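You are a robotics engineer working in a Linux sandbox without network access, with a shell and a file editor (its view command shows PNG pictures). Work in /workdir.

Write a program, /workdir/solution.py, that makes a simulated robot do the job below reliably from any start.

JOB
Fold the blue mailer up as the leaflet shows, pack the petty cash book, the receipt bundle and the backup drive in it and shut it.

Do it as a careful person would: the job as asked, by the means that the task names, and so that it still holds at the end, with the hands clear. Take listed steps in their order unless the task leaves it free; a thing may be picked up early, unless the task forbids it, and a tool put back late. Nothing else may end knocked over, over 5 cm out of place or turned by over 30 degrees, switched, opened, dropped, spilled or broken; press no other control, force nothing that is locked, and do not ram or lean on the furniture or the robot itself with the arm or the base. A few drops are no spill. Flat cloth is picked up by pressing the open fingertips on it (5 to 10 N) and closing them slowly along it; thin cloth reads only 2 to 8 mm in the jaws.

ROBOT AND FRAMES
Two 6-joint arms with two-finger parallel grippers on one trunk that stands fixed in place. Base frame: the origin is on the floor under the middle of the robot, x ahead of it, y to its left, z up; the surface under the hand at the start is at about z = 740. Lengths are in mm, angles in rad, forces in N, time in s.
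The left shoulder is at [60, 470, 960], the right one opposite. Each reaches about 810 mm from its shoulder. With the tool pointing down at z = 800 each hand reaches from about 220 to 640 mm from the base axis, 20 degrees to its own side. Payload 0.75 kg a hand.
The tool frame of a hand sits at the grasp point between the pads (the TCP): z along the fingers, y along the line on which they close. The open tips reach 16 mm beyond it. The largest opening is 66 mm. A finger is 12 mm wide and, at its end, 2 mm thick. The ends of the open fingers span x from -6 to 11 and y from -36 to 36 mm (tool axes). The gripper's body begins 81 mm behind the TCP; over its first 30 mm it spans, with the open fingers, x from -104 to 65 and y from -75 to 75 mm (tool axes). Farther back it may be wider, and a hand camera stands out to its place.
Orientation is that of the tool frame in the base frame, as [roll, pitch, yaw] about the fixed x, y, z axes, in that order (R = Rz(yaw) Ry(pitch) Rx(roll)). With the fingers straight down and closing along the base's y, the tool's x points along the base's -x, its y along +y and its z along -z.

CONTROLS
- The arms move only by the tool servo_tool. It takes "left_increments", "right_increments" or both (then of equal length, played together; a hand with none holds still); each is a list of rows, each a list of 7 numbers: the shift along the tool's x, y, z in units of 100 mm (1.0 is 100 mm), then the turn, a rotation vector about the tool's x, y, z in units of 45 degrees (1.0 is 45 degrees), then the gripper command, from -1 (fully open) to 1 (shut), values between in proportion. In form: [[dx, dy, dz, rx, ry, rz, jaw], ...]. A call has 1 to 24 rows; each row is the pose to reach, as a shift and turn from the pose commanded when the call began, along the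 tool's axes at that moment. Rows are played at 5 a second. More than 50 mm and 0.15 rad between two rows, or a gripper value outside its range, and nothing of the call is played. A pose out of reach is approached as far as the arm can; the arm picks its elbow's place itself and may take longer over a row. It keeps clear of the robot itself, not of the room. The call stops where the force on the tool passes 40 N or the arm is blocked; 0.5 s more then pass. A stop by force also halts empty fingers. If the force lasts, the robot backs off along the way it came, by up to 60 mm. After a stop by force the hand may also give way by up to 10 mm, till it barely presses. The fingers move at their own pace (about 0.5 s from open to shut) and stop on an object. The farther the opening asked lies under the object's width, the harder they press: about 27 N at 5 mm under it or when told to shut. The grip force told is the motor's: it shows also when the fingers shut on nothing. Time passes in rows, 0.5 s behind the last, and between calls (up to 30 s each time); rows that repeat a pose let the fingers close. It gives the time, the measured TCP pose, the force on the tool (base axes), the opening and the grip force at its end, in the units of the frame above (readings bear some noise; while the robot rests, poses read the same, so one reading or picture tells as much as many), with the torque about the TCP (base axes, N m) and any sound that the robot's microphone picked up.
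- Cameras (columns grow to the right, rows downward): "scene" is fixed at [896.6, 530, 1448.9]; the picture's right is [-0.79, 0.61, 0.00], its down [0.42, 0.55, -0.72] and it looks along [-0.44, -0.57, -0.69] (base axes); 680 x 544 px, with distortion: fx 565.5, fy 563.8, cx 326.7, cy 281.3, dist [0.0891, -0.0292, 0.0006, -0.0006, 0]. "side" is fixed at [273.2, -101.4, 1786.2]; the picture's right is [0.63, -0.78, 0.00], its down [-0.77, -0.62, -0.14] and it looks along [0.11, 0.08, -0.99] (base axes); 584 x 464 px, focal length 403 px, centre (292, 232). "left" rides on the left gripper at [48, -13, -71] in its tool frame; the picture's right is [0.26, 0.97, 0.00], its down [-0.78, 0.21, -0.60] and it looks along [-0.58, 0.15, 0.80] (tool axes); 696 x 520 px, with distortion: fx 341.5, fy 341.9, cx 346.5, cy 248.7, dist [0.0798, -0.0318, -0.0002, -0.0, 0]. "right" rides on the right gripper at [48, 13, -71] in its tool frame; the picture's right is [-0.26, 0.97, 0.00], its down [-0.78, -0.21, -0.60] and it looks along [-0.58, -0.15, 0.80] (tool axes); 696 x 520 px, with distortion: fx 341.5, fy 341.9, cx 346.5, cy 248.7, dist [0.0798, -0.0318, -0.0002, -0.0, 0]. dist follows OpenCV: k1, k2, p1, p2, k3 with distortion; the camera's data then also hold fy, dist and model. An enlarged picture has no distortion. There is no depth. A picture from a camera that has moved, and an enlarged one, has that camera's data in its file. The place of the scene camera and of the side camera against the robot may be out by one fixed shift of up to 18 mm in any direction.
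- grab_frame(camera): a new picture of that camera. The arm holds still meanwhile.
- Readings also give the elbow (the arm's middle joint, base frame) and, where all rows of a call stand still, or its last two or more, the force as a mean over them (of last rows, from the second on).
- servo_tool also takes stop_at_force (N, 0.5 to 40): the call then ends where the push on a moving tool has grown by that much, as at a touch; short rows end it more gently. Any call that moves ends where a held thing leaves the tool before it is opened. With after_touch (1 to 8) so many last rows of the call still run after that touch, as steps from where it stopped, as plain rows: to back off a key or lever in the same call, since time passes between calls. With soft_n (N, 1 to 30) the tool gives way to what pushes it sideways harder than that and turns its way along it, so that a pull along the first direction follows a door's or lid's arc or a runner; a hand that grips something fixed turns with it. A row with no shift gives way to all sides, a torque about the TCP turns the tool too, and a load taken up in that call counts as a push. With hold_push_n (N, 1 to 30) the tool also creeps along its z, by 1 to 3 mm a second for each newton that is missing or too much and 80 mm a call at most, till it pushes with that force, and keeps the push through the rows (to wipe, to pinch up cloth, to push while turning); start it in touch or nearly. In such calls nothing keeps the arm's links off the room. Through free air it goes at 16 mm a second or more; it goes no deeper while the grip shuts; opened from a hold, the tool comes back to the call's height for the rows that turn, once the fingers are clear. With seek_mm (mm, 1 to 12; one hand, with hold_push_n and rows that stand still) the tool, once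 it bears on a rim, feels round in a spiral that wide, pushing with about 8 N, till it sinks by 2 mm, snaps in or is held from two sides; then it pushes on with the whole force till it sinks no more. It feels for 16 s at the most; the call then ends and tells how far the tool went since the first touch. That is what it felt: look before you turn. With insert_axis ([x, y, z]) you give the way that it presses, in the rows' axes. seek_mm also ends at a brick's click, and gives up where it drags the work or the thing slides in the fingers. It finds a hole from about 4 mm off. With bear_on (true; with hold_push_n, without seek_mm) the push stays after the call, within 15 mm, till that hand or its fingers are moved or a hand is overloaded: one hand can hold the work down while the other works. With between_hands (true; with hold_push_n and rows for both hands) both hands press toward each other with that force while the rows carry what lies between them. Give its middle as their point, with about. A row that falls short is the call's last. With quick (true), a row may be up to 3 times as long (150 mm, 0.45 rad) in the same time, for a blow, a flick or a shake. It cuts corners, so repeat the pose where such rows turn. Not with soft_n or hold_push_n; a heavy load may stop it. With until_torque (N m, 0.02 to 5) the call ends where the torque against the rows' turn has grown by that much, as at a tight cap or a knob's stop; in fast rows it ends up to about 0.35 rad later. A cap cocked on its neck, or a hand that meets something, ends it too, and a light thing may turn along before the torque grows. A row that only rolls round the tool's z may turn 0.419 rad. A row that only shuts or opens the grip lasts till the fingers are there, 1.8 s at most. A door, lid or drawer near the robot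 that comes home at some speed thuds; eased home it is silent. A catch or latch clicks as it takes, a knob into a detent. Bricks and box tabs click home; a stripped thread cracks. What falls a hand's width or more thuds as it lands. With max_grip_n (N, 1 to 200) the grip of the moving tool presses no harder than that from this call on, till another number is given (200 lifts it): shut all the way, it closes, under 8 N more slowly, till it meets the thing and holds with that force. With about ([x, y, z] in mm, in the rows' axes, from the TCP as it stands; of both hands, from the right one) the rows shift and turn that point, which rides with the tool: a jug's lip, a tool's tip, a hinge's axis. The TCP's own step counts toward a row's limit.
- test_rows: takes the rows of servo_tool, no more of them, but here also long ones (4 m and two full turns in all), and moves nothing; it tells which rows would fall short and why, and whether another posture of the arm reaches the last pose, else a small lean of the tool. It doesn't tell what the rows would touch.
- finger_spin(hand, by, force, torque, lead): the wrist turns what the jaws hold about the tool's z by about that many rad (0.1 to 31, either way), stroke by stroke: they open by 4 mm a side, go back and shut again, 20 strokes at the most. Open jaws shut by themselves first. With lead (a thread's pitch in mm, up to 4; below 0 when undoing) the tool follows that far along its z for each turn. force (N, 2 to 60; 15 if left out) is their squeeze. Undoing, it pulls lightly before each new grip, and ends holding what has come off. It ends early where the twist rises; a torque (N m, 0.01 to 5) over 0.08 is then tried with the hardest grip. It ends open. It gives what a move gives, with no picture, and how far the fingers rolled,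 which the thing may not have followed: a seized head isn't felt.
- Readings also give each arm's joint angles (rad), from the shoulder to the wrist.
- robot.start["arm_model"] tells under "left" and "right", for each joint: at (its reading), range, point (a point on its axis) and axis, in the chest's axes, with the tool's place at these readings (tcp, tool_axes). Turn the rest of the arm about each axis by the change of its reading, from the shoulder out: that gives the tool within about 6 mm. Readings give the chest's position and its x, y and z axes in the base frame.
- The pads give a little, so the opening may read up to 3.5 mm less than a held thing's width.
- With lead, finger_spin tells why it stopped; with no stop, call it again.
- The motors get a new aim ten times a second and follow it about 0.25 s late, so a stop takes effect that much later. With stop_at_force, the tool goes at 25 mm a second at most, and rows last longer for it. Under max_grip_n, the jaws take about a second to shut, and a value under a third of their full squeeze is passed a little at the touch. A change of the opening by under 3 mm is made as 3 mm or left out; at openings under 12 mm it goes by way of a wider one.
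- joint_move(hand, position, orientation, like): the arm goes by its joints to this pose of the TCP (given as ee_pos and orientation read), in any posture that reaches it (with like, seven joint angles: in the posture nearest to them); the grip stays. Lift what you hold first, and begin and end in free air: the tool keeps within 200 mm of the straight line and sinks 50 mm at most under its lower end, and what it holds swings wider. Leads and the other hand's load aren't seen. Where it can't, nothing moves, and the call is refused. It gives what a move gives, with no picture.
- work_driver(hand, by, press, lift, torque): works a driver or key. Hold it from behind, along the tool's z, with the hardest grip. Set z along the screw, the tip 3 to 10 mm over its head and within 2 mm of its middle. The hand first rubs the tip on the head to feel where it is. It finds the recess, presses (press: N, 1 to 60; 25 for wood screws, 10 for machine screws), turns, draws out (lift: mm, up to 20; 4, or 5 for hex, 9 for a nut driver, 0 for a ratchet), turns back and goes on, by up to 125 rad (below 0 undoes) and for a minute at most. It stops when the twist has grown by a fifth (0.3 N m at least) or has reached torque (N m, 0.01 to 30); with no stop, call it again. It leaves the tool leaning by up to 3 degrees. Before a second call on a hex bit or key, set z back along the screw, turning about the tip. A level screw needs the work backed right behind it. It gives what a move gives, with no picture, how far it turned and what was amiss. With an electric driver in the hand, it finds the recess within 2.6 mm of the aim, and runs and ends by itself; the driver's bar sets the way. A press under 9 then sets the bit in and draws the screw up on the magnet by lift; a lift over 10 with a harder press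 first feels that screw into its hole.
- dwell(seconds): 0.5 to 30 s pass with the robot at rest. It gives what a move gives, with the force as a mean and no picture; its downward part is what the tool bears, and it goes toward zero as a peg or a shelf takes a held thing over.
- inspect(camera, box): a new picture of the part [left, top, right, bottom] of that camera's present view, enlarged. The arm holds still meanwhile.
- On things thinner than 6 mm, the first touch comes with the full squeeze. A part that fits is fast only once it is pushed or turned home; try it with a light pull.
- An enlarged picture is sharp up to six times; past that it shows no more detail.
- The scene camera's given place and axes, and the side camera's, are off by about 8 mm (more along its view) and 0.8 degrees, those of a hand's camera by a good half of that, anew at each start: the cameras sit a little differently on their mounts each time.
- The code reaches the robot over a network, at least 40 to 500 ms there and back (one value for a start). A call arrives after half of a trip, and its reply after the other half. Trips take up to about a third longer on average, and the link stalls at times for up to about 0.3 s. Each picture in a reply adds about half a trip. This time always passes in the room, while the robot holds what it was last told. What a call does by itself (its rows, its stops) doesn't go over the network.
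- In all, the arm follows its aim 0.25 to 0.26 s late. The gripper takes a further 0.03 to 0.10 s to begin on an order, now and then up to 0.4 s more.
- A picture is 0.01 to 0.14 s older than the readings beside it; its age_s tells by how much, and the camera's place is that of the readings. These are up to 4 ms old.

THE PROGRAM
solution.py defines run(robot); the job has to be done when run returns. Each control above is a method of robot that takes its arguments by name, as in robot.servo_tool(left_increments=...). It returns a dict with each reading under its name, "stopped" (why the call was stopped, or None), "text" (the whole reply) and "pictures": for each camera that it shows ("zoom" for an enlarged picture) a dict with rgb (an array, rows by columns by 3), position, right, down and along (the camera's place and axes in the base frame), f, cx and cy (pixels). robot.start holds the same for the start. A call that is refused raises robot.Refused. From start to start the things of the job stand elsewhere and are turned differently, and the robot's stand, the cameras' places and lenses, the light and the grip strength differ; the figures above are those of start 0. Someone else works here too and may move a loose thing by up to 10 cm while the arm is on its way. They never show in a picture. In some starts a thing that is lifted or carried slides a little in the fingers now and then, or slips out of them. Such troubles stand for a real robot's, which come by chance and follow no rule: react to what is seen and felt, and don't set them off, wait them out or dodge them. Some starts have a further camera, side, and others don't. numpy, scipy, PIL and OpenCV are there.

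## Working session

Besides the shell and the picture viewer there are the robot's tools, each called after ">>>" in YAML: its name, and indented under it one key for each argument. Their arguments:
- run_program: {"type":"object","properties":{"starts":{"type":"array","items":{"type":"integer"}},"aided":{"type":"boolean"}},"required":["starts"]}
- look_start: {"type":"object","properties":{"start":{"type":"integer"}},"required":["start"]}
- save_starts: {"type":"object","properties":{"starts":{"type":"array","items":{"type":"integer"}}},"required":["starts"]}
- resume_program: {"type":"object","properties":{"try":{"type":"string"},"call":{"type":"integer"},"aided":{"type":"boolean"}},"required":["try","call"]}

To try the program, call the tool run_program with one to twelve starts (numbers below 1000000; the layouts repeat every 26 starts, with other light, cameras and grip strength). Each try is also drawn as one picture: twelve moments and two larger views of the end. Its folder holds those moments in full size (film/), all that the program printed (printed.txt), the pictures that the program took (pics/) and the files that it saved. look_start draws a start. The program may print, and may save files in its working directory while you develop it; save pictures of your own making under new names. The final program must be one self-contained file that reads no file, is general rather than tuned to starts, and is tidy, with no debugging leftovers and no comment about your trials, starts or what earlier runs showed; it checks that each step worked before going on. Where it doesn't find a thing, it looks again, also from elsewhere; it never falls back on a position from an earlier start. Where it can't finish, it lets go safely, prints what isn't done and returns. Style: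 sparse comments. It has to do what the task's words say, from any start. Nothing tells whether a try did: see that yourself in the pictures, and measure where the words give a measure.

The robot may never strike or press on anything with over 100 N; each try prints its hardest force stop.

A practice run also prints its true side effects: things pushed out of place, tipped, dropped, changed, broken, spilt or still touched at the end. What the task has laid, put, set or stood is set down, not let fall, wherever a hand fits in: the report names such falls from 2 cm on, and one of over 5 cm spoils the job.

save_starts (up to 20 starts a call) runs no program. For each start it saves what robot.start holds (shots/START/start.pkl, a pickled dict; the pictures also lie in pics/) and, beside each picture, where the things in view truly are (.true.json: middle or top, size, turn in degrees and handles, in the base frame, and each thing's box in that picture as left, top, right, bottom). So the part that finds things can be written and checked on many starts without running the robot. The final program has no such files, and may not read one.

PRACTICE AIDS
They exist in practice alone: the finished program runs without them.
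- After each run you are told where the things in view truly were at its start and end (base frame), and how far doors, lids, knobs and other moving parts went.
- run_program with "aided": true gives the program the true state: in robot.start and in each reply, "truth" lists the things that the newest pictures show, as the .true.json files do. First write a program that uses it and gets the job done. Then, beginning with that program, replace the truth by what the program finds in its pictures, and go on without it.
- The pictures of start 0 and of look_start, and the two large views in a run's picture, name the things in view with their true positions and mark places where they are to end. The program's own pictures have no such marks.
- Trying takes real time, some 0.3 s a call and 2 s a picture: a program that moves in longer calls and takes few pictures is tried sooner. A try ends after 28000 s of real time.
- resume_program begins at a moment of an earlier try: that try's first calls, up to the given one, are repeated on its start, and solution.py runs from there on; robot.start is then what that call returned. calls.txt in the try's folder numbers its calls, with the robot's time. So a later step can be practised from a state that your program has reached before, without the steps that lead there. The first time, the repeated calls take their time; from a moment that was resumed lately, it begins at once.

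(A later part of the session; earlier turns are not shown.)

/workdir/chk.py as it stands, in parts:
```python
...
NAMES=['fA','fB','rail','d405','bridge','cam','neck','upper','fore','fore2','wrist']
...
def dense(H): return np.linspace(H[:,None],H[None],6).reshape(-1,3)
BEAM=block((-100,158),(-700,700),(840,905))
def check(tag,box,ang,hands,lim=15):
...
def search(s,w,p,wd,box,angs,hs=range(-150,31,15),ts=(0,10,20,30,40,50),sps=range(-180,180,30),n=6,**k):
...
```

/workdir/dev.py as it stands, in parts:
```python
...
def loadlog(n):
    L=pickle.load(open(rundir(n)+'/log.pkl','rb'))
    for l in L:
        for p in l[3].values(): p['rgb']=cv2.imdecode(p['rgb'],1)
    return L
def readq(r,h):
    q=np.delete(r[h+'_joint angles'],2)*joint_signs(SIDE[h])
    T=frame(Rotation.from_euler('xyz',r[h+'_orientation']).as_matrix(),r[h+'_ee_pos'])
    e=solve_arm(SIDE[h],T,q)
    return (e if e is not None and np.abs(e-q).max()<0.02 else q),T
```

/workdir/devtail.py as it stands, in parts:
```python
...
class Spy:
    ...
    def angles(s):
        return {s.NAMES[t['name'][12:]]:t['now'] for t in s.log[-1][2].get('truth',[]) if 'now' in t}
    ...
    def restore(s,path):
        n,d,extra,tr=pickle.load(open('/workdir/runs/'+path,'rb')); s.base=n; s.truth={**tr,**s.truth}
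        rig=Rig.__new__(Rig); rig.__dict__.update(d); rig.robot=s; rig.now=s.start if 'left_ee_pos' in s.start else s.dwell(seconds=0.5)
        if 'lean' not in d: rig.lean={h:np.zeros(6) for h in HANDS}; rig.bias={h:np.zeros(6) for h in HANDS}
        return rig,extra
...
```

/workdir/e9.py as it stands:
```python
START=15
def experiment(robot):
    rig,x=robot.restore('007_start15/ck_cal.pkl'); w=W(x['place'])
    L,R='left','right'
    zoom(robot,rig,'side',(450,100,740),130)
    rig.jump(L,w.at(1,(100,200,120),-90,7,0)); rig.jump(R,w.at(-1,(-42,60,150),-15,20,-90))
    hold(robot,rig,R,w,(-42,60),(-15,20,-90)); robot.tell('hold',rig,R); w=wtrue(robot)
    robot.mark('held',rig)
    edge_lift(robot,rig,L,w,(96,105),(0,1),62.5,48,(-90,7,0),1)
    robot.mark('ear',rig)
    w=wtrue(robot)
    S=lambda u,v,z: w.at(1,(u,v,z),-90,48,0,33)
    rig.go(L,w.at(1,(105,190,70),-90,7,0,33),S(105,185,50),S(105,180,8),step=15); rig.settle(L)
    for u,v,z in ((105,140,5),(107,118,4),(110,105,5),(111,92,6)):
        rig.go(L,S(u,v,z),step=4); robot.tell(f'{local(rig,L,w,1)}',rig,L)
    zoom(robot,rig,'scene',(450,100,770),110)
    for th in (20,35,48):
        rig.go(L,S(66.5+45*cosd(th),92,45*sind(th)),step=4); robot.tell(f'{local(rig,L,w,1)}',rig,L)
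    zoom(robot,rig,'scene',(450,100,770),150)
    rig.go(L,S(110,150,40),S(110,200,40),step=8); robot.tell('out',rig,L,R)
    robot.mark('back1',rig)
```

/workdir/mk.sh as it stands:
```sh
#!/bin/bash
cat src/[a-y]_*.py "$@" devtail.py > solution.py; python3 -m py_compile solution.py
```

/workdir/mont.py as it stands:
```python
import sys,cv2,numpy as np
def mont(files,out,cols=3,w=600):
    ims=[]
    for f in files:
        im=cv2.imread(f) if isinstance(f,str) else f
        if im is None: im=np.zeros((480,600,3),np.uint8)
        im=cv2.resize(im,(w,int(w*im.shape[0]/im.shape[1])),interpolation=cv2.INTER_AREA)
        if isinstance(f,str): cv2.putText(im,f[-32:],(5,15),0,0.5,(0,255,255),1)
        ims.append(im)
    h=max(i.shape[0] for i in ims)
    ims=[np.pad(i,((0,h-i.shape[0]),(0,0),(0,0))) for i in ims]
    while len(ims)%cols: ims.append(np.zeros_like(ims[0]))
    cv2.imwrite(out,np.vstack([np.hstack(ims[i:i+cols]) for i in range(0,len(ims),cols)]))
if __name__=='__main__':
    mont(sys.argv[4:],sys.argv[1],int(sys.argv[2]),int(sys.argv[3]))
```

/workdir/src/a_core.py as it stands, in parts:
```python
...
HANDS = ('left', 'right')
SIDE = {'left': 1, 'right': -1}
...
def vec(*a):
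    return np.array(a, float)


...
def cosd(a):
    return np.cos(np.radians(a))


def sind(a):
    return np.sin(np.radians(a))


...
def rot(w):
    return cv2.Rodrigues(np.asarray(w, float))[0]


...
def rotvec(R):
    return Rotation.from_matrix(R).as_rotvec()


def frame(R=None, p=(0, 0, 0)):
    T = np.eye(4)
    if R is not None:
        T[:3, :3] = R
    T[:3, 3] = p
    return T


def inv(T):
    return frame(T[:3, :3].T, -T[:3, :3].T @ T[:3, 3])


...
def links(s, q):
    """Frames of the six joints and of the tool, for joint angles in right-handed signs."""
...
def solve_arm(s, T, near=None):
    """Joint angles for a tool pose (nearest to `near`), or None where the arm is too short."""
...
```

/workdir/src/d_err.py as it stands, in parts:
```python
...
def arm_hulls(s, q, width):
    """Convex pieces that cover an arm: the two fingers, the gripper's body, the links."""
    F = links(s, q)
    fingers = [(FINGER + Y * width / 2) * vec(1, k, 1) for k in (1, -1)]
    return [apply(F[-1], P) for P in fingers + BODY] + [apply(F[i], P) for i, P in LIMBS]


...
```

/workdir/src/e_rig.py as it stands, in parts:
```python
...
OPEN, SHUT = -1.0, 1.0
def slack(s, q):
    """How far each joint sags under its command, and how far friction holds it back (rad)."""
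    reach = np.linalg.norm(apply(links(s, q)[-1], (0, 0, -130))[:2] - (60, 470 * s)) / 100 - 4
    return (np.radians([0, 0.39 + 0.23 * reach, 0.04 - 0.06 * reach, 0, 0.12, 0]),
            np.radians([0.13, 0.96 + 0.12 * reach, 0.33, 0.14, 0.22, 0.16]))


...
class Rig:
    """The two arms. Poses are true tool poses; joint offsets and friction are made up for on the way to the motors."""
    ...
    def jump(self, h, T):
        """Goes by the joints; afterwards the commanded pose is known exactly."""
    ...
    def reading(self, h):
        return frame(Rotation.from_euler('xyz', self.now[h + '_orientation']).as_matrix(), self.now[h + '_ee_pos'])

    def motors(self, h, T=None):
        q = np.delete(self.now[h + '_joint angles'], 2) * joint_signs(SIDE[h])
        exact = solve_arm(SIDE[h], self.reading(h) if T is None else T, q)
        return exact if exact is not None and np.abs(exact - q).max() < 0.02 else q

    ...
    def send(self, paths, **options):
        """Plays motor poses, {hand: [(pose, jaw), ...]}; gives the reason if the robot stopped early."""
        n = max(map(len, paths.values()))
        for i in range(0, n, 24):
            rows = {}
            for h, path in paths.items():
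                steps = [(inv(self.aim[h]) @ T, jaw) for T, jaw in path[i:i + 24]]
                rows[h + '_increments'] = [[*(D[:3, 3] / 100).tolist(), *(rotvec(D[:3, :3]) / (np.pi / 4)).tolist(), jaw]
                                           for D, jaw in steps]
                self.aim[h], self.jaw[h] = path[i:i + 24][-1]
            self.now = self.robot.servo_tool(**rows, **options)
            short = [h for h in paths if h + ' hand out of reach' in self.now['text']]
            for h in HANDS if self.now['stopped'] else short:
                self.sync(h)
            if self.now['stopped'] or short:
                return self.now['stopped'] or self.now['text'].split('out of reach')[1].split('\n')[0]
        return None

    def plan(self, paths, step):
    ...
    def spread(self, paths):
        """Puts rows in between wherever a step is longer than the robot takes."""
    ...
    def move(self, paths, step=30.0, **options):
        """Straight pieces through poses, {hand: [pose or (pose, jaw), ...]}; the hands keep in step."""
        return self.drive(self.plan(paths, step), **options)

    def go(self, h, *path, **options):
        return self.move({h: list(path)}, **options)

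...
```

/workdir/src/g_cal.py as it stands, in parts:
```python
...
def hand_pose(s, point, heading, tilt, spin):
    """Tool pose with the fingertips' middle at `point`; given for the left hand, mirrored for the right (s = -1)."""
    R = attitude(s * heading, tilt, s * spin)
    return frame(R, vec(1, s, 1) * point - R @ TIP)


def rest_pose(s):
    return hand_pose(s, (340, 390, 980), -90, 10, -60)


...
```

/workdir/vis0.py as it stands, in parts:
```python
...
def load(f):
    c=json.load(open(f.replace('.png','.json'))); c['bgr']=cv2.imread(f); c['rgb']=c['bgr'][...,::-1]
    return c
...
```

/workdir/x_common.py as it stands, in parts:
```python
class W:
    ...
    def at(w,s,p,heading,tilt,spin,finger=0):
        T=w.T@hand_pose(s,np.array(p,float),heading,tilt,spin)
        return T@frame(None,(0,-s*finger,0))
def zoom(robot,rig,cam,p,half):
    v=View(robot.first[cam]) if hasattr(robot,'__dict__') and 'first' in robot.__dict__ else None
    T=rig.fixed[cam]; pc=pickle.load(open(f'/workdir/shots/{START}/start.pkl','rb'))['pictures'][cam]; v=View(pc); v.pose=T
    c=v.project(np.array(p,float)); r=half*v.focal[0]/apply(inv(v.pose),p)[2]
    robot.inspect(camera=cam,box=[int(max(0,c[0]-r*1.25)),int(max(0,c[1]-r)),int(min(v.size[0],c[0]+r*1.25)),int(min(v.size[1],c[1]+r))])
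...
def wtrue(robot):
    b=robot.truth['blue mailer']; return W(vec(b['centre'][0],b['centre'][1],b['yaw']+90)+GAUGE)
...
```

```bash
cd /workdir; cat > an1.py <<'E'
from dev import *
L=loadlog(sys.argv[1]); 
for hyp in (0,1):
  aim={}; print('hyp',hyp)
  for i,(name,k,r,P,tag) in enumerate(L):
    if 'text' not in r or 'left_ee_pos' not in r: continue
    ex=[l for l in r['text'].split('\n') if not l.startswith(('left_','right_','chest','left joints','right joints','time'))]
    if ex and hyp==0: print(i,name,str(ex)[:330])
    if name=='joint_move':
        h=k['hand']; aim[h]=frame(Rotation.from_euler('xyz',k['orientation']).as_matrix(),k['position']) if hyp==0 else readq(r,h)[1]
        hs=[h]
    elif name=='servo_tool':
        hs=[h for h in HANDS if h+'_increments' in k and h in aim]
        for h in hs: x=np.array(k[h+'_increments'][-1]); aim[h]=aim[h]@frame(rot(x[3:6]*np.pi/4),x[:3]*100)
    else: continue
    for h in hs:
        if h=='left' and i in(2,4,5,6,7,12,14,15,16,17,22,23,24,25,26):
            q,T=readq(r,h); print(i,h,np.degrees(q-solve_arm(SIDE[h],aim[h],q)),T[:3,3]-aim[h][:3,3])
E
python3 an1.py 15
```

```text
hyp 0
0 start ['taken']
2 left [ 0.24  0.23  0.62 -0.2   0.42  0.33] [-3.85  3.77 -4.96]
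4 servo_tool ["right hand out of reach, approached as far as the arm can: row 5 (row 5: the arm would meet the robot's body; short by 4.0 mm and 0.0 rad)"]
5 servo_tool ["right hand out of reach, approached as far as the arm can: row 1 (row 1: the arm would meet the robot's body; short by 5.0 mm and 0.0 rad)"]
6 left [ 0.12  0.14  0.18  0.09  0.14 -0.21] [-0.94  2.29 -2.03]
7 left [0.07 2.75 0.66 0.07 0.14 0.04] [-10.4    8.99 -26.96]
12 left [-0.02  2.07  0.2  -0.1  -0.02  0.18] [ -6.62   4.57 -19.08]
14 left [ 0.28  1.81  0.35 -0.01  0.17  0.04] [ -4.     6.52 -17.91]
15 left [ 0.28  1.79  0.4  -0.01  0.14  0.04] [ -4.1    6.62 -18.01]
16 left [ 0.09 -0.32  1.02  0.45  0.12 -0.37] [-5.8   3.05 -1.86]
17 left [ 0.09  1.79  0.94  0.1  -0.32  0.03] [ -9.42   5.14 -19.36]
22 left [ 0.54 -0.36  0.9  -0.47  0.25  0.41] [-0.45  4.99 -0.  ]
24 left [ 0.16  2.63  0.21 -0.28 -0.19  0.26] [ -5.74   5.49 -25.23]
25 left [ 0.24  2.71 -0.09 -0.04  0.    0.07] [ -4.34   5.13 -24.54]
26 left [0.14 2.55 0.15 0.22 0.08 0.07] [ -5.97   5.13 -24.24]
hyp 1
2 left [0. 0. 0. 0. 0. 0.] [0. 0. 0.]
6 left [-0.01  0.08 -0.94  0.52  0.07 -0.65] [ 5.28 -2.47  3.15]
7 left [-0.08  2.68 -0.39  0.51  0.02 -0.39] [ -4.68   4.45 -21.51]
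12 left [-0.16  2.   -0.87  0.33 -0.13 -0.26] [ -0.76  -0.03 -13.57]
14 left [ 0.13  1.74 -0.68  0.45  0.04 -0.37] [  1.08   2.25 -12.33]
15 left [ 0.13  1.72 -0.63  0.45  0.   -0.36] [  0.98   2.35 -12.43]
16 left [-0.21 -0.49  0.08  0.05 -0.08 -0.25] [ 0.09 -1.57  3.41]
17 left [-0.21  1.62  0.05 -0.31 -0.55  0.2 ] [ -3.95   0.71 -13.87]
22 left [ 0.37 -0.46 -0.25 -0.4  -0.01  0.26] [5.52 0.38 6.12]
24 left [-0.02  2.51 -0.85 -0.27 -0.48  0.21] [ -0.29   1.1  -19.12]
25 left [ 0.05  2.6  -1.11 -0.06 -0.31  0.07] [  0.91   0.82 -18.54]
26 left [-0.05  2.43 -0.84  0.16 -0.24  0.11] [ -0.87   0.87 -18.37]
```

```bash
cd /workdir; cat > e8.py <<'E'
def experiment(robot):
    rig=Rig(robot); data=[]
    np.set_printoptions(precision=2)
    def probe(tag):
      for p,hd,t,sp in [((330,260,830),-90,10,0),((450,150,850),-90,45,0),((560,170,830),-50,10,-60)]:
        rig.move({h:[hand_pose(SIDE[h],vec(*p),hd,t,sp)] for h in HANDS})
        q0={h:solve_arm(SIDE[h],rig.aim[h],rig.motors(h)) for h in HANDS}; prev=dict(q0); out={h:[] for h in HANDS}
        for amp in (-1,1,-1,1):
            paths={}
            for h in HANDS:
                q=q0[h]+amp*np.radians([1.5,2.5,-2,2,2,2]); n=8
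                paths[h]=[(links(SIDE[h],prev[h]+(q-prev[h])*(i+1)/n)[-1],OPEN) for i in range(n)]; prev[h]=q
            st=rig.send(rig.spread(paths))
            if st: print(st)
            for h in HANDS: out[h].append(np.degrees(rig.motors(h)-prev[h])); data.append((tag,h,prev[h],amp,rig.motors(h)))
        for h in HANDS:
            o=np.array(out[h]); print(tag,h[0],p[0],'mid',o.mean(0),'half',((o[0]+o[2]-o[1]-o[3])/4)[:3])
    probe('start')
    for h in HANDS: rig.jump(h,rest_pose(SIDE[h]))
    for h in HANDS: print('jm',rig.reading(h)[:3,3]-rig.aim[h][:3,3])
    probe('jump')
    st=rig.move({h:[frame(None,(0,0,30))@rig.goal[h]] for h in HANDS},stop_at_force=0.5); print(st)
    a=rig.reading('left'); rig.now=robot.dwell(seconds=2); print(rig.reading('left')[:3,3]-a[:3,3])
    probe('stop')
    pickle.dump(data,open('fric.pkl','wb'))
E
./mk.sh x_common.py e8.py
```

```text
(no output)
```

>>> run_program:
  starts: [15]

```text
start 15: the program ran to its end; ended at 117 s after 49 calls; force stops 0; side effects: none; picture: runs/016_start15/film.png
truly, at the start (base frame, mm): blue mailer middle [335.0, 11.0, 741.0], turned -92.0 degrees; petty cash book middle [694.0, -173.0, 748.0], turned 175.0 degrees; blue mailer inside top [339.0, 10.0, 743.0], turned -92.0 degrees; receipt bundle middle [517.0, -294.0, 748.0], turned -155.0 degrees; backup drive middle [722.0, 280.0, 748.0], turned -37.0 degrees; blue mailer left outer wall middle [341.0, 153.0, 741.0], turned to 0.0 degrees (shut 90.0, open 0.0); blue mailer left wall top middle [342.0, 191.0, 741.0], turned to 0.0 degrees (shut 90.0, open 0.0); blue mailer right inner wall middle [327.0, -207.0, 741.0], turned to 0.0 degrees (shut 90.0, open 0.0); blue mailer right wall top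 middle [329.0, -170.0, 741.0], turned to 0.0 degrees (shut 90.0, open 0.0); blue mailer left front ear middle [241.0, 149.0, 741.0], turned to -0.0 degrees (shut 90.0, open 0.0); blue mailer left inner wall middle [344.0, 229.0, 741.0], turned to 0.0 degrees (shut 90.0, open 0.0); blue mailer right outer wall middle [330.0, -132.0, 741.0], turned to 0.0 degrees (shut 90.0, open 0.0); blue mailer right back ear middle [430.0, -128.0, 741.0], turned to 0.0 degrees (shut 90.0, open 0.0); blue mailer left back ear middle [440.0, 142.0, 741.0], turned to 0.0 degrees (shut 90.0, open 0.0); blue mailer front wall middle [235.0, 14.0, 741.0], turned to 0.0 degrees (shut 90.0, open 0.0); blue mailer back wall middle [437.0, 7.0, 741.0], turned to -0.0 degrees (shut 90.0, open 0.0)
truly, at the end (base frame, mm): blue mailer middle [335.0, 11.0, 741.0], turned -92.0 degrees; petty cash book middle [694.0, -173.0, 748.0], turned 175.0 degrees; blue mailer inside top [339.0, 10.0, 743.0], turned -92.0 degrees; receipt bundle middle [517.0, -294.0, 748.0], turned -155.0 degrees; backup drive middle [722.0, 280.0, 748.0], turned -37.0 degrees; blue mailer right lid wing middle [532.0, -120.0, 741.0], turned to 0.0 degrees (shut 90.0, open 0.0); blue mailer left lid wing middle [541.0, 126.0, 741.0], turned to 0.0 degrees (shut 90.0, open 0.0); blue mailer right back ear middle [430.0, -128.0, 741.0], turned to 0.0 degrees (shut 90.0, open 0.0); blue mailer left back ear middle [440.0, 142.0, 741.0], turned to 0.0 degrees (shut 90.0, open 0.0); blue mailer lid middle [536.0, 3.0, 741.0], turned to 0.0 degrees (shut 90.0, open 0.0); blue mailer tuck flap middle [632.0, -1.0, 741.0], turned to -0.0 degrees (shut 90.0, open 0.0); blue mailer back wall middle [437.0, 7.0, 741.0], turned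 to -0.0 degrees (shut 90.0, open 0.0); blue mailer right outer wall middle [330.0, -132.0, 741.0], turned to 0.0 degrees (shut 90.0, open 0.0); blue mailer right wall top middle [329.0, -170.0, 741.0], turned to 0.0 degrees (shut 90.0, open 0.0); blue mailer left wall top middle [342.0, 191.0, 741.0], turned to 0.0 degrees (shut 90.0, open 0.0); blue mailer right inner wall middle [327.0, -207.0, 741.0], turned to 0.0 degrees (shut 90.0, open 0.0)
truly, parts that move: blue mailer left outer wall turns from 90 (shut) to 0 (open) degrees: 0 at the start, 0 to 0 on the way, 0 at the end; blue mailer left wall top turns from 90 (shut) to 0 (open) degrees: 0 at the start, 0 to 0 on the way, 0 at the end; blue mailer right inner wall turns from 90 (shut) to 0 (open) degrees: 0 at the start, 0 to 0 on the way, 0 at the end; blue mailer right wall top turns from 90 (shut) to 0 (open) degrees: 0 at the start, 0 to 0 on the way, 0 at the end; blue mailer left front ear turns from 90 (shut) to 0 (open) degrees: -0 at the start, -0 to -0 on the way, -0 at the end; blue mailer left inner wall turns from 90 (shut) to 0 (open) degrees: 0 at the start, 0 to 0 on the way, 0 at the end; blue mailer right outer wall turns from 90 (shut) to 0 (open) degrees: 0 at the start, 0 to 0 on the way, 0 at the end; blue mailer right back ear turns from 90 (shut) to 0 (open) degrees: 0 at the start, 0 to 0 on the way, 0 at the end
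start l 330 mid [ 0.21  0.11  0.05 -0.86  0.04  0.81] half [ 0.22  0.94 -0.58]
start r 330 mid [ 0.03  0.17 -0.1  -0.02  0.    0.02] half [ 0.05  0.93 -0.49]
start l 450 mid [-0.01  0.63  0.06 -0.46  0.29  0.2 ] half [ 0.15  1.14 -0.38]
start r 450 mid [ 0.06  0.35  0.08 -0.07 -0.03  0.14] half [ 0.21  1.01 -0.29]
start l 560 mid [-0.01  0.9  -0.2  -0.34  0.23 -0.13] half [ 0.15  1.27 -0.38]
start r 560 mid [ 0.09  0.84 -0.18  0.12  0.11 -0.02] half [ 0.08  1.33 -0.55]
jm [ 1.36 -0.68 -8.49]
jm [ 2.86  0.68 -7.49]
jump l 330 mid [ 0.06  1.03  0.25 -0.02  0.01  0.04] half [ 0.23  0.96 -0.38]
jump r 330 mid [ 0.04  1.03  0.18 -0.09  0.13  0.07] half [ 0.07  0.92 -0.5 ]
jump l 450 mid [ 0.07  1.24  0.43  0.01 -0.02  0.12] half [ 0.21  1.14 -0.37]
jump r 450 mid [-0.04  1.39  0.23 -0.23  0.03  0.06] half [ 0.15  1.12 -0.55]
jump l 560 mid [ 0.05  1.76  0.13  0.07  0.17 -0.06] half [ 0.1   1.21 -0.25]
jump r 560 mid [ 0.03  1.65  0.39 -0.18  0.06  0.18] half [ 0.19  1.18 -0.32]
stopped in row 1 (left hand): the force on the tool changed by as much as was asked; the commanded pose now lies on the row's line, as far along as the tool got
[-0.2  0.1 -0.2]
stop l 330 mid [-0.08 -0.4   0.37 -0.29 -0.36  0.1 ] half [ 0.22  1.03 -0.45]
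stop r 330 mid [-0.15 -0.39  0.25  0.04 -0.26 -0.47] half [ 0.08  0.87 -0.45]
stop l 450 mid [-0.05  0.    0.45 -0.43 -0.13  0.42] half [ 0.18  1.18 -0.39]
stop r 450 mid [-0.1   0.01  0.12  0.14  0.32 -0.32] half [ 0.18  1.11 -0.5 ]
stop l 560 mid [-0.03  0.29  0.25 -0.08 -0.17 -0.12] half [ 0.12  1.19 -0.12]
stop r 560 mid [-0.09  0.12  0.33  0.24 -0.21 -0.35] half [ 0.16  1.38 -0.84]
```

```bash
cd /workdir; python3 - <<'E'
s=open('src/e_rig.py').read()
s=s.replace("[0, 0.39 + 0.23 * reach, 0.04 - 0.06 * reach, 0, 0.12, 0]","[0, 1.2 + 0.32 * reach, 0.27, 0, 0.05, 0]").replace("[0.13, 0.96 + 0.12 * reach, 0.33, 0.14, 0.22, 0.16]","[0.15, 1.05 + 0.12 * reach, 0.4, 0.15, 0.22, 0.16]")
open('src/e_rig.py','w').write(s)
E
cat > e8.py <<'E'
import re
def experiment(robot):
    rig=Rig(robot); data=[]
    for h in HANDS: rig.jump(h,rest_pose(SIDE[h]))
    h='left'
    for y,z in ((60,745),(60,800),(200,745),(60,900)):
      for att in ((0,0,0),(0,0,-90),(0,0,90),(0,0,-170),(0,20,-90),(0,20,0),(-90,30,0),(-90,30,-90),(-45,45,-45),(0,40,-90)):
        A=hand_pose(1,vec(400,y,z),*att); B=hand_pose(1,vec(150,y,z),*att)
        rows=[]
        for T in np.linspace(A,B,11):
            D=inv(rig.aim[h])@T; rows.append([*(D[:3,3]/100).tolist(),*(rotvec(D[:3,:3])/(np.pi/4)).tolist(),1.0])
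        try: r=robot.test_rows(left_increments=rows)['text']
        except robot.Refused as e: r='REF '+str(e)
        data.append((y,z,att,r))
    print(data[0],data[4]); pickle.dump(data,open('beam.pkl','wb'))
E
./mk.sh x_common.py e8.py
```

```text
(no output)
```

>>> run_program:
  starts: [5]

```text
start 5: the program ran to its end; ended at 12 s after 42 calls; force stops 0; side effects: none; picture: runs/017_start5/film.png
truly, at the start (base frame, mm): blue mailer middle [324.0, 103.0, 741.0], turned -85.0 degrees; petty cash book middle [609.0, -144.0, 748.0], turned 82.0 degrees; blue mailer inside top [327.0, 104.0, 743.0], turned -85.0 degrees; receipt bundle middle [428.0, -277.0, 748.0], turned -16.0 degrees; backup drive middle [646.0, 255.0, 748.0], turned 68.0 degrees; blue mailer right front ear middle [237.0, -40.0, 741.0], turned to -0.0 degrees (shut 90.0, open 0.0); blue mailer right wall top middle [340.0, -77.0, 741.0], turned to 0.0 degrees (shut 90.0, open 0.0); blue mailer right outer wall middle [337.0, -39.0, 741.0], turned to 0.0 degrees (shut 90.0, open 0.0); blue mailer right inner wall middle [344.0, -114.0, 741.0], turned to 0.0 degrees (shut 90.0, open 0.0); blue mailer right back ear middle [435.0, -22.0, 741.0], turned to 0.0 degrees (shut 90.0, open 0.0); blue mailer front wall middle [223.0, 94.0, 741.0], turned to 0.0 degrees (shut 90.0, open 0.0); blue mailer back wall middle [424.0, 113.0, 741.0], turned to -0.0 degrees (shut 90.0, open 0.0); blue mailer right lid wing middle [535.0, -1.0, 741.0], turned to 0.0 degrees (shut 90.0, open 0.0); blue mailer left front ear middle [212.0, 229.0, 741.0], turned to -0.0 degrees (shut 90.0, open 0.0); blue mailer left outer wall middle [310.0, 246.0, 741.0], turned to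 0.0 degrees (shut 90.0, open 0.0); blue mailer left wall top middle [307.0, 284.0, 741.0], turned to 0.0 degrees (shut 90.0, open 0.0)
truly, at the end (base frame, mm): blue mailer middle [324.0, 103.0, 741.0], turned -85.0 degrees; petty cash book middle [609.0, -144.0, 748.0], turned 82.0 degrees; blue mailer inside top [327.0, 104.0, 743.0], turned -85.0 degrees; receipt bundle middle [428.0, -277.0, 748.0], turned -16.0 degrees; backup drive middle [646.0, 255.0, 748.0], turned 68.0 degrees; blue mailer left inner wall middle [303.0, 321.0, 741.0], turned to 0.0 degrees (shut 90.0, open 0.0); blue mailer left wall top middle [307.0, 284.0, 741.0], turned to 0.0 degrees (shut 90.0, open 0.0); blue mailer left outer wall middle [310.0, 246.0, 741.0], turned to 0.0 degrees (shut 90.0, open 0.0); blue mailer left back ear middle [410.0, 247.0, 741.0], turned to 0.0 degrees (shut 90.0, open 0.0); blue mailer left front ear middle [212.0, 229.0, 741.0], turned to -0.0 degrees (shut 90.0, open 0.0); blue mailer left lid wing middle [513.0, 244.0, 741.0], turned to 0.0 degrees (shut 90.0, open 0.0); blue mailer right inner wall middle [344.0, -114.0, 741.0], turned to 0.0 degrees (shut 90.0, open 0.0); blue mailer back wall middle [424.0, 113.0, 741.0], turned to -0.0 degrees (shut 90.0, open 0.0); signing cloth middle [654.0, -446.0, 759.0], its own corners [[551.0, -395.0, 747.0], [614.0, -464.0, 741.0], [745.0, -493.0, 748.0], [720.0, -352.0, 743.0]], 26% lying open; blue mailer right wall top middle [340.0, -77.0, 741.0], turned to 0.0 degrees (shut 90.0, open 0.0); blue mailer front wall middle [223.0, 94.0, 741.0], turned to 0.0 degrees (shut 90.0, open 0.0)
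truly, parts that move: blue mailer right front ear turns from 90 (shut) to 0 (open) degrees: -0 at the start, -0 to -0 on the way, -0 at the end; blue mailer right wall top turns from 90 (shut) to 0 (open) degrees: 0 at the start, 0 to 0 on the way, 0 at the end; blue mailer right outer wall turns from 90 (shut) to 0 (open) degrees: 0 at the start, 0 to 0 on the way, 0 at the end; blue mailer right inner wall turns from 90 (shut) to 0 (open) degrees: 0 at the start, 0 to 0 on the way, 0 at the end; blue mailer right back ear turns from 90 (shut) to 0 (open) degrees: 0 at the start, 0 to 0 on the way, 0 at the end; blue mailer front wall turns from 90 (shut) to 0 (open) degrees: 0 at the start, 0 to 0 on the way, 0 at the end; blue mailer back wall turns from 90 (shut) to 0 (open) degrees: -0 at the start, -0 to -0 on the way, -0 at the end; blue mailer right lid wing turns from 90 (shut) to 0 (open) degrees: 0 at the start, 0 to 0 on the way, 0 at the end
(60, 745, (0, 0, 0), "left hand would fall short: row 8, 9, 10, 11 (row 8: the arm would meet the robot's body; short by 8.0 mm and 0.0 rad; no clear posture reaches the last pose from here)") (60, 745, (0, 20, -90), "left hand would fall short: row 6, 7, 8, 9, 10, 11 (row 6: the arm would meet the robot's body; short by 13.0 mm and 0.0 rad; no clear posture reaches the last pose from here)")
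```

```bash
cd /workdir; cat > an2.py <<'E'
from chk import *
import re
for y,z,att,r in pickle.load(open('runs/017_start5/beam.pkl','rb')):
    m=re.search(r'\(row (\d+): ([^;]*); short by ([\d.]+)',r)
    if not m: print(y,z,att,r[:80]); continue
    x=400-25*(int(m[1])-1)+float(m[3])
    q=solve_arm(1,hand_pose(1,vec(x,y,z),*att)); H=arm_hulls(1,q,66)
    o=[]
    for n,h in zip(NAMES,H):
        i=h[:,0].argmin()
        if h[i,0]<205 and n!='upper' and h[i,2]<1000: o.append(f'{n}({h[i,0]:.0f},{h[i,2]:.0f})')
    print(y,z,att,'x',x,m[2][-12:],*o)
E
python3 an2.py
```

```text
60 745 (0, 0, 0) x 233.0 robot's body cam(171,853) wrist(198,981)
60 745 (0, 0, -90) x 253.0 robot's body fB(198,805) rail(178,858)
60 745 (0, 0, 90) x 252.0 robot's body fA(197,805) rail(177,858)
60 745 (0, 0, -170) x 218.0 robot's body fA(194,805) fB(178,805) rail(180,858) d405(108,896) bridge(158,891) neck(180,901) wrist(177,981)
60 745 (0, 20, -90) x 288.0 robot's body rail(179,826) wrist(176,956)
60 745 (0, 20, 0) x 271.0 robot's body cam(176,826) neck(192,883) wrist(160,956)
60 745 (-90, 30, 0) x 239.0 robot's body cam(177,850) fore2(185,998)
60 745 (-90, 30, -90) x 255.0 robot's body fB(200,813) rail(180,856) fore2(198,997)
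60 745 (-45, 45, -45) x 498.0 this posture
60 745 (0, 40, -90) x 309.0 robot's body rail(179,784) d405(194,846) bridge(203,847) neck(186,845) fore2(113,978) wrist(113,888)
60 800 (0, 0, 0) x 191.0 robot's body fA(167,860) fB(167,860) rail(166,913) cam(129,908) neck(164,956)
60 800 (0, 0, -90) x 230.0 robot's body fB(175,860) rail(155,913) neck(200,956)
60 800 (0, 0, 90) x 226.0 robot's body fA(171,860) rail(151,913) d405(203,951) cam(203,908) neck(196,956)
60 800 (0, 0, -170) x 203.0 robot's body fA(179,860) fB(163,860) rail(165,913) d405(93,951) bridge(143,946) neck(165,956)
60 800 (0, 20, -90) x 253.0 robot's body fB(170,867) rail(144,881) d405(180,934) bridge(189,932) cam(194,894) neck(171,937)
60 800 (0, 20, 0) x 205.0 robot's body fA(156,879) fB(156,879) rail(143,898) bridge(177,945) cam(110,881) neck(126,938)
60 800 (-90, 30, 0) x 203.0 robot's body fA(179,834) fB(179,870) rail(178,936) cam(141,905) neck(176,950) wrist(176,939)
60 800 (-90, 30, -90) x 235.0 robot's body fB(180,868) rail(160,911) neck(205,915)
60 800 (-45, 45, -45) x 453.0 this posture
60 800 (0, 40, -90) x 306.0 robot's body rail(176,839) d405(191,901) bridge(200,902) neck(183,900) wrist(113,946)
200 745 (0, 0, 0) x 233.0 robot's body cam(171,853) wrist(197,981)
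200 745 (0, 0, -90) x 253.0 robot's body fB(198,805) rail(178,858)
200 745 (0, 0, 90) x 252.0 robot's body fA(197,805) rail(177,858)
200 745 (0, 0, -170) x 219.0 robot's body fA(195,805) fB(179,805) rail(181,858) d405(109,896) bridge(159,891) neck(181,901) wrist(177,981)
200 745 (0, 20, -90) x 288.0 robot's body rail(179,826) wrist(167,952)
200 745 (0, 20, 0) x 271.0 robot's body cam(176,826) neck(192,883) wrist(150,952)
200 745 (-90, 30, 0) x 239.0 robot's body cam(177,850) wrist(203,950)
200 745 (-90, 30, -90) x 253.0 robot's body fB(198,785) rail(178,856)
200 745 (-45, 45, -45) x 364.0 he shoulder) fore2(200,992) wrist(197,873)
200 745 (0, 40, -90) x 309.0 robot's body rail(179,784) d405(194,846) bridge(203,847) neck(186,845) fore2(121,994) wrist(107,883)
60 900 (0, 0, 0) every row is in reach
60 900 (0, 0, -90) every row is in reach
60 900 (0, 0, 90) every row is in reach
60 900 (0, 0, -170) every row is in reach
60 900 (0, 20, -90) every row is in reach
60 900 (0, 20, 0) every row is in reach
60 900 (-90, 30, 0) every row is in reach
60 900 (-90, 30, -90) every row is in reach
60 900 (-45, 45, -45) every row is in reach
60 900 (0, 40, -90) every row is in reach
```

```bash
cd /workdir
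sed -i 's/BEAM=block((-100,158),(-700,700),(840,905))/BEAM=block((-100,180),(-700,700),(775,875))/' chk.py
sed -i 's/(-15,20,-90)/(-30,15,-90)/; s/(-42,60,150),-15,20,-90/(-35,60,150),-30,15,-90/; s/(-42,60)/(-35,60)/' e9.py
python3 - <<'E'
s=open('/workdir/src/e_rig.py').read()
s=s.replace("""            if self.now['stopped'] or short:
""","""            if self.now['stopped'] or short:
                print('STOP', self.now['text'].split('\\n')[-1][:150])
""")
open('/workdir/src/e_rig.py','w').write(s)
E
./mk.sh x_common.py e9.py
```

```text
(no output)
```

>>> resume_program:
  try: "007_start15"
  call: 47
  aided: true

```text
start 15: the program ran to its end; ended at 138 s after 30 calls; force stops 0; side effects: records is still touched; picture: runs/018_start15/film.png
truly, at the start (base frame, mm): blue mailer middle [335.0, 11.0, 741.0], turned -92.0 degrees; petty cash book middle [694.0, -173.0, 748.0], turned 175.0 degrees; blue mailer inside top [339.0, 10.0, 743.0], turned -92.0 degrees; receipt bundle middle [517.0, -294.0, 748.0], turned -155.0 degrees; backup drive middle [722.0, 280.0, 748.0], turned -37.0 degrees; blue mailer left outer wall middle [341.0, 153.0, 741.0], turned to 0.0 degrees (shut 90.0, open 0.0); blue mailer left wall top middle [342.0, 191.0, 741.0], turned to 0.0 degrees (shut 90.0, open 0.0); blue mailer right inner wall middle [327.0, -207.0, 741.0], turned to 0.0 degrees (shut 90.0, open 0.0); blue mailer right wall top middle [329.0, -170.0, 741.0], turned to 0.0 degrees (shut 90.0, open 0.0); blue mailer left front ear middle [241.0, 149.0, 741.0], turned to -0.0 degrees (shut 90.0, open 0.0); blue mailer left inner wall middle [344.0, 229.0, 741.0], turned to 0.0 degrees (shut 90.0, open 0.0); blue mailer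 right outer wall middle [330.0, -132.0, 741.0], turned to 0.0 degrees (shut 90.0, open 0.0); blue mailer right back ear middle [430.0, -128.0, 741.0], turned to 0.0 degrees (shut 90.0, open 0.0); blue mailer left back ear middle [440.0, 142.0, 741.0], turned to 0.0 degrees (shut 90.0, open 0.0); blue mailer front wall middle [235.0, 14.0, 741.0], turned to 0.0 degrees (shut 90.0, open 0.0); blue mailer back wall middle [437.0, 7.0, 741.0], turned to -0.0 degrees (shut 90.0, open 0.0)
truly, at the end (base frame, mm): blue mailer middle [340.0, 18.0, 741.0], turned -93.0 degrees; petty cash book middle [694.0, -173.0, 748.0], turned 175.0 degrees; blue mailer inside top [344.0, 18.0, 743.0], turned -93.0 degrees; receipt bundle middle [517.0, -294.0, 748.0], turned -155.0 degrees; backup drive middle [722.0, 280.0, 748.0], turned -37.0 degrees; blue mailer left back ear middle [446.0, 145.0, 754.0], turned to 23.8 degrees (shut 90.0, open 0.0); blue mailer front wall middle [239.0, 23.0, 742.0], turned to 0.0 degrees (shut 90.0, open 0.0); blue mailer right outer wall middle [332.0, -125.0, 742.0], turned to 0.7 degrees (shut 90.0, open 0.0); blue mailer right front ear middle [233.0, -112.0, 742.0], turned to 1.3 degrees (shut 90.0, open 0.0); blue mailer left lid wing middle [547.0, 131.0, 742.0], turned to 0.0 degrees (shut 90.0, open 0.0); blue mailer right wall top middle [331.0, -163.0, 742.0], turned to -0.0 degrees (shut 90.0, open 0.0); blue mailer left wall top middle [349.0, 199.0, 742.0], turned to 0.0 degrees (shut 90.0, open 0.0); blue mailer left inner wall middle [351.0, 236.0, 742.0], turned to 0.0 degrees (shut 90.0, open 0.0); blue mailer left outer wall middle [347.0, 161.0, 742.0], turned to 0.0 degrees (shut 90.0, open 0.0); blue mailer back wall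 middle [441.0, 13.0, 742.0], turned to 0.3 degrees (shut 90.0, open 0.0); blue mailer right back ear middle [432.0, -122.0, 742.0], turned to 1.3 degrees (shut 90.0, open 0.0)
truly, parts that move: blue mailer left outer wall turns from 90 (shut) to 0 (open) degrees: 0 at the start, 0 to 0 on the way, 0 at the end; blue mailer left wall top turns from 90 (shut) to 0 (open) degrees: 0 at the start, 0 to 0 on the way, 0 at the end; blue mailer right inner wall turns from 90 (shut) to 0 (open) degrees: 0 at the start, 0 to 0 on the way, -0 at the end; blue mailer right wall top turns from 90 (shut) to 0 (open) degrees: 0 at the start, 0 to 0 on the way, -0 at the end; blue mailer left front ear turns from 90 (shut) to 0 (open) degrees: -0 at the start, -0 to -0 on the way, -0 at the end; blue mailer left inner wall turns from 90 (shut) to 0 (open) degrees: 0 at the start, 0 to 0 on the way, 0 at the end; blue mailer right outer wall turns from 90 (shut) to 0 (open) degrees: 0 at the start, 0 to 4.1 on the way, 0.7 at the end; blue mailer right back ear turns from 90 (shut) to 0 (open) degrees: 0 at the start, 0 to 3.3 on the way, 1.3 at the end
hold box[338.0, 15.0, 741.0] -2.0 t0  |r miss[5.5 3.9 8.7] F[-5 -8 20] w0
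MARK held call 54
down [ 96.7 170.9   1. ] box[339.0, 16.0, 741.0] -2.0 t0  |l miss[ 0.6 -2.7  2.9] F[-7  7 10] w66
shut [100.9 166.2   3.3] box[340.0, 16.0, 741.0] -3.0 t0 earBL=2 |l miss[4.8 2.  2. ] F[ 2  4 -3] w47
lifted [101.  140.1  51.7] box[341.0, 15.0, 741.0] -4.0 t0 earBL=53 |l miss[5.2 4.3 1.6] F[-4  6  3] w37
free box[341.0, 16.0, 741.0] -4.0 t0 earBL=23 |l miss[5.3 3.8 2. ] F[ 2 -2  0] w66
MARK ear call 64
[105.5 141.3   6.8] box[341.0, 16.0, 741.0] -4.0 t0 earBL=23 |l miss[0.5 1.5 1.8] F[-5  3  3] w66
[107.9 118.4   5.6] box[341.0, 16.0, 741.0] -4.0 t0 earBL=32 |l miss[1.  0.6 1.6] F[-4  3  3] w66
[111.4 109.7   4. ] box[342.0, 16.0, 741.0] -4.0 t0 earBL=39 |l miss[ 1.9  4.5 -1.1] F[-4  6  2] w66
[118.3 102.3   4.3] box[345.0, 14.0, 742.0] -6.0 t0 earBL=42 |l miss[ 8.   9.5 -2. ] F[-2  8  2] w66
[111.9 102.9   6.2] box[344.0, 15.0, 742.0] -5.0 t0 back=5 earBL=43 |l miss[ 4.  10.3 -9.5] F[ 11   1 -10] w66
[108.3 105.4  15.4] box[343.0, 16.0, 746.0] -4.0 t2 back=7 earBL=42 earBR=2 earFR=2 outerR=2 |l miss[  6.   12.6 -10.8] F[ 12   1 -11] w66
[104.5 107.8  22.6] box[341.0, 17.0, 749.0] -4.0 t4 back=8 earBL=41 earBR=3 earFR=4 outerR=4 |l miss[  9.2  14.7 -11.3] F[ 12   3 -11] w66
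out box[340.0, 18.0, 741.0] -3.0 t0 earBL=24 earBR=1 earFR=1 |l miss[ 1.   1.3 -2.6] F[ 6 -2 -5] w66 |r miss[6.2 7.2 8.7] F[-3 -4 15] w0
MARK back1 call 77
```

```bash
cd /workdir; ls runs/018_start15/pics; python3 mont.py tmp/m.png 2 600 $(ls runs/018_start15/pics/*scene*.png runs/018_start15/pics/*zoom*.png 2>/dev/null| tail -2)
```

```text
061_side.json
061_side.png
062_zoom.json
062_zoom.png
093_zoom.json
093_zoom.png
097_zoom.json
097_zoom.png
```

View /workdir/tmp/m.png

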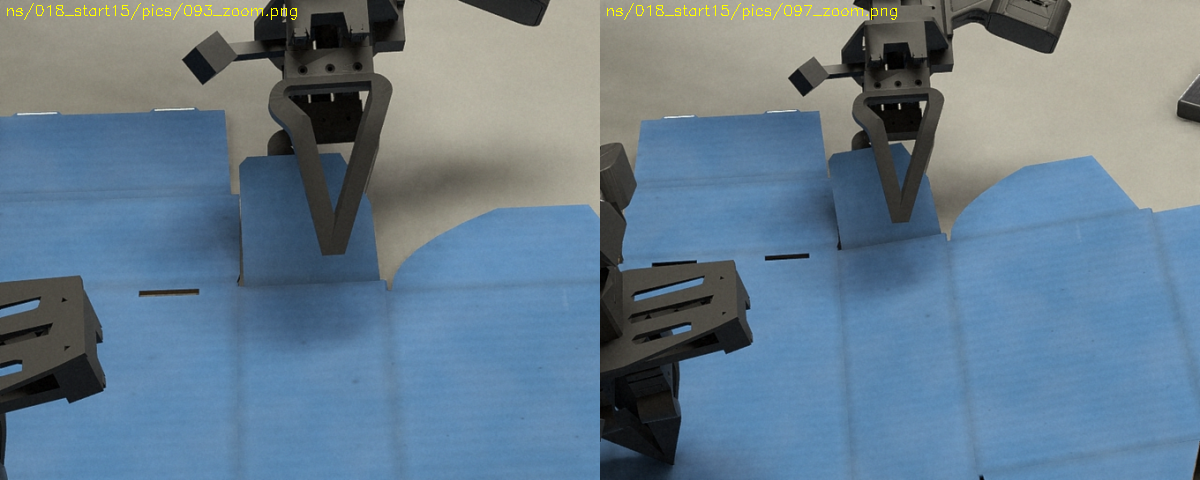

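```bash
cd /workdir; cat > e10.py <<'E'
START=15
def experiment(robot):
    rig,x=robot.restore('018_start15/ck_ear.pkl')
    L,R='left','right'
    zoom(robot,rig,'side',(450,100,740),130); w=wtrue(robot)
    S=lambda v,z: w.at(1,(100,v,z),-90,48,0,33)
    A=lambda a,r=42: S(105+r*cosd(a)+2*sind(a),r*sind(a)-2*cosd(a)+1)
    rig.go(L,w.at(1,(105,190,70),-90,7,0,33),S(185,50),S(180,10),step=15)
    rig.go(L,S(150,8),step=6); a0=12
    e=lambda: robot.angles().get('earBL')
    for a,wait in ((60,0),(60,10),(75,0),(90,0),(90,10),(105,0),(120,0),(120,20),(140,0),(160,0)):
        rig.go(L,*[A(b) for b in np.linspace(a0,a,6)],step=8); e1=e()
        if wait: rig.now=robot.dwell(seconds=wait)
        rig.go(L,*[A(b) for b in np.linspace(a,a0,6)],step=12); e2=e()
        rig.now=robot.dwell(seconds=5); print(a,wait,e1,e2,e(),robot.angles().get('back'))
E
./mk.sh x_common.py e10.py
```

```text
(no output)
```

>>> resume_program:
  try: "018_start15"
  call: 64
  aided: true

```text
start 15: the program ran to its end; ended at 274 s after 36 calls; force stops 0; side effects: records is still touched; records left back ear is still touched; picture: runs/019_start15/film.png
truly, at the start (base frame, mm): blue mailer middle [335.0, 11.0, 741.0], turned -92.0 degrees; petty cash book middle [694.0, -173.0, 748.0], turned 175.0 degrees; blue mailer inside top [339.0, 10.0, 743.0], turned -92.0 degrees; receipt bundle middle [517.0, -294.0, 748.0], turned -155.0 degrees; backup drive middle [722.0, 280.0, 748.0], turned -37.0 degrees; blue mailer left outer wall middle [341.0, 153.0, 741.0], turned to 0.0 degrees (shut 90.0, open 0.0); blue mailer left wall top middle [342.0, 191.0, 741.0], turned to 0.0 degrees (shut 90.0, open 0.0); blue mailer right inner wall middle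 [327.0, -207.0, 741.0], turned to 0.0 degrees (shut 90.0, open 0.0); blue mailer right wall top middle [329.0, -170.0, 741.0], turned to 0.0 degrees (shut 90.0, open 0.0); blue mailer left front ear middle [241.0, 149.0, 741.0], turned to -0.0 degrees (shut 90.0, open 0.0); blue mailer left inner wall middle [344.0, 229.0, 741.0], turned to 0.0 degrees (shut 90.0, open 0.0); blue mailer right outer wall middle [330.0, -132.0, 741.0], turned to 0.0 degrees (shut 90.0, open 0.0); blue mailer right back ear middle [430.0, -128.0, 741.0], turned to 0.0 degrees (shut 90.0, open 0.0); blue mailer left back ear middle [440.0, 142.0, 741.0], turned to 0.0 degrees (shut 90.0, open 0.0); blue mailer front wall middle [235.0, 14.0, 741.0], turned to 0.0 degrees (shut 90.0, open 0.0); blue mailer back wall middle [437.0, 7.0, 741.0], turned to -0.0 degrees (shut 90.0, open 0.0)
truly, at the end (base frame, mm): blue mailer middle [343.0, 17.0, 741.0], turned -94.0 degrees; petty cash book middle [694.0, -173.0, 748.0], turned 175.0 degrees; blue mailer inside top [347.0, 17.0, 743.0], turned -94.0 degrees; receipt bundle middle [517.0, -294.0, 748.0], turned -155.0 degrees; backup drive middle [722.0, 280.0, 748.0], turned -37.0 degrees; blue mailer left back ear middle [450.0, 119.0, 771.0], turned to 82.0 degrees (shut 90.0, open 0.0); blue mailer front wall middle [242.0, 24.0, 742.0], turned to 0.0 degrees (shut 90.0, open 0.0); blue mailer right outer wall middle [333.0, -126.0, 741.0], turned to 0.0 degrees (shut 90.0, open 0.0); blue mailer right front ear middle [234.0, -111.0, 742.0], turned to -0.0 degrees (shut 90.0, open 0.0); blue mailer left outer wall middle [353.0, 160.0, 742.0], turned to -0.0 degrees (shut 90.0, open 0.0); blue mailer left lid wing middle [553.0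, 125.0, 742.0], turned to 0.0 degrees (shut 90.0, open 0.0); blue mailer left wall top middle [356.0, 197.0, 742.0], turned to 0.0 degrees (shut 90.0, open 0.0); blue mailer right wall top middle [330.0, -163.0, 742.0], turned to -0.0 degrees (shut 90.0, open 0.0); blue mailer left inner wall middle [358.0, 235.0, 742.0], turned to -0.0 degrees (shut 90.0, open 0.0); blue mailer back wall middle [444.0, 10.0, 741.0], turned to -0.0 degrees (shut 90.0, open 0.0); blue mailer right back ear middle [433.0, -125.0, 742.0], turned to 0.0 degrees (shut 90.0, open 0.0)
truly, parts that move: blue mailer left outer wall turns from 90 (shut) to 0 (open) degrees: 0 at the start, 0 to 0 on the way, -0 at the end; blue mailer left wall top turns from 90 (shut) to 0 (open) degrees: 0 at the start, 0 to 0 on the way, 0 at the end; blue mailer right inner wall turns from 90 (shut) to 0 (open) degrees: 0 at the start, 0 to 0 on the way, 0 at the end; blue mailer right wall top turns from 90 (shut) to 0 (open) degrees: 0 at the start, 0 to 0 on the way, -0 at the end; blue mailer left front ear turns from 90 (shut) to 0 (open) degrees: -0 at the start, -0 to -0 on the way, -0 at the end; blue mailer left inner wall turns from 90 (shut) to 0 (open) degrees: 0 at the start, 0 to 0 on the way, -0 at the end; blue mailer right outer wall turns from 90 (shut) to 0 (open) degrees: 0 at the start, 0 to 0 on the way, 0 at the end; blue mailer right back ear turns from 90 (shut) to 0 (open) degrees: 0 at the start, 0 to 0 on the way, 0 at the end
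60 0 52.9 25.3 25.3 -0.0
60 10 53.7 32.8 32.8 0.0
75 0 68.0 35.0 35.0 0.0
90 0 85.4 41.5 41.5 -0.0
90 10 84.0 49.5 49.5 -0.0
105 0 101.9 53.4 53.4 -0.0
120 0 118.1 59.6 59.6 -0.0
120 20 116.8 71.3 71.3 -0.0
140 0 139.7 76.1 76.1 -0.0
160 0 162.8 84.1 82.0 -0.0
```

```bash
cd /workdir; sed -i 's/for a,wait in (.*):/for a,wait in ((105,0),(105,3),(105,6),(105,15),(105,30),(105,90),(150,0),(150,30),(172,30)):/; s/        if wait: rig.now=robot.dwell(seconds=wait)/        for i in range(max(1,wait\/\/30) if wait else 0): rig.now=robot.dwell(seconds=min(30,wait))/; s/robot.dwell(seconds=5)/robot.dwell(seconds=30 if wait>=30 else 1)/; s/rig.go(L,S(150,8),step=6); a0=12/rig.go(L,S(150,8),step=6); a0=20/' e10.py; ./mk.sh x_common.py e10.py
```

```text
(no output)
```

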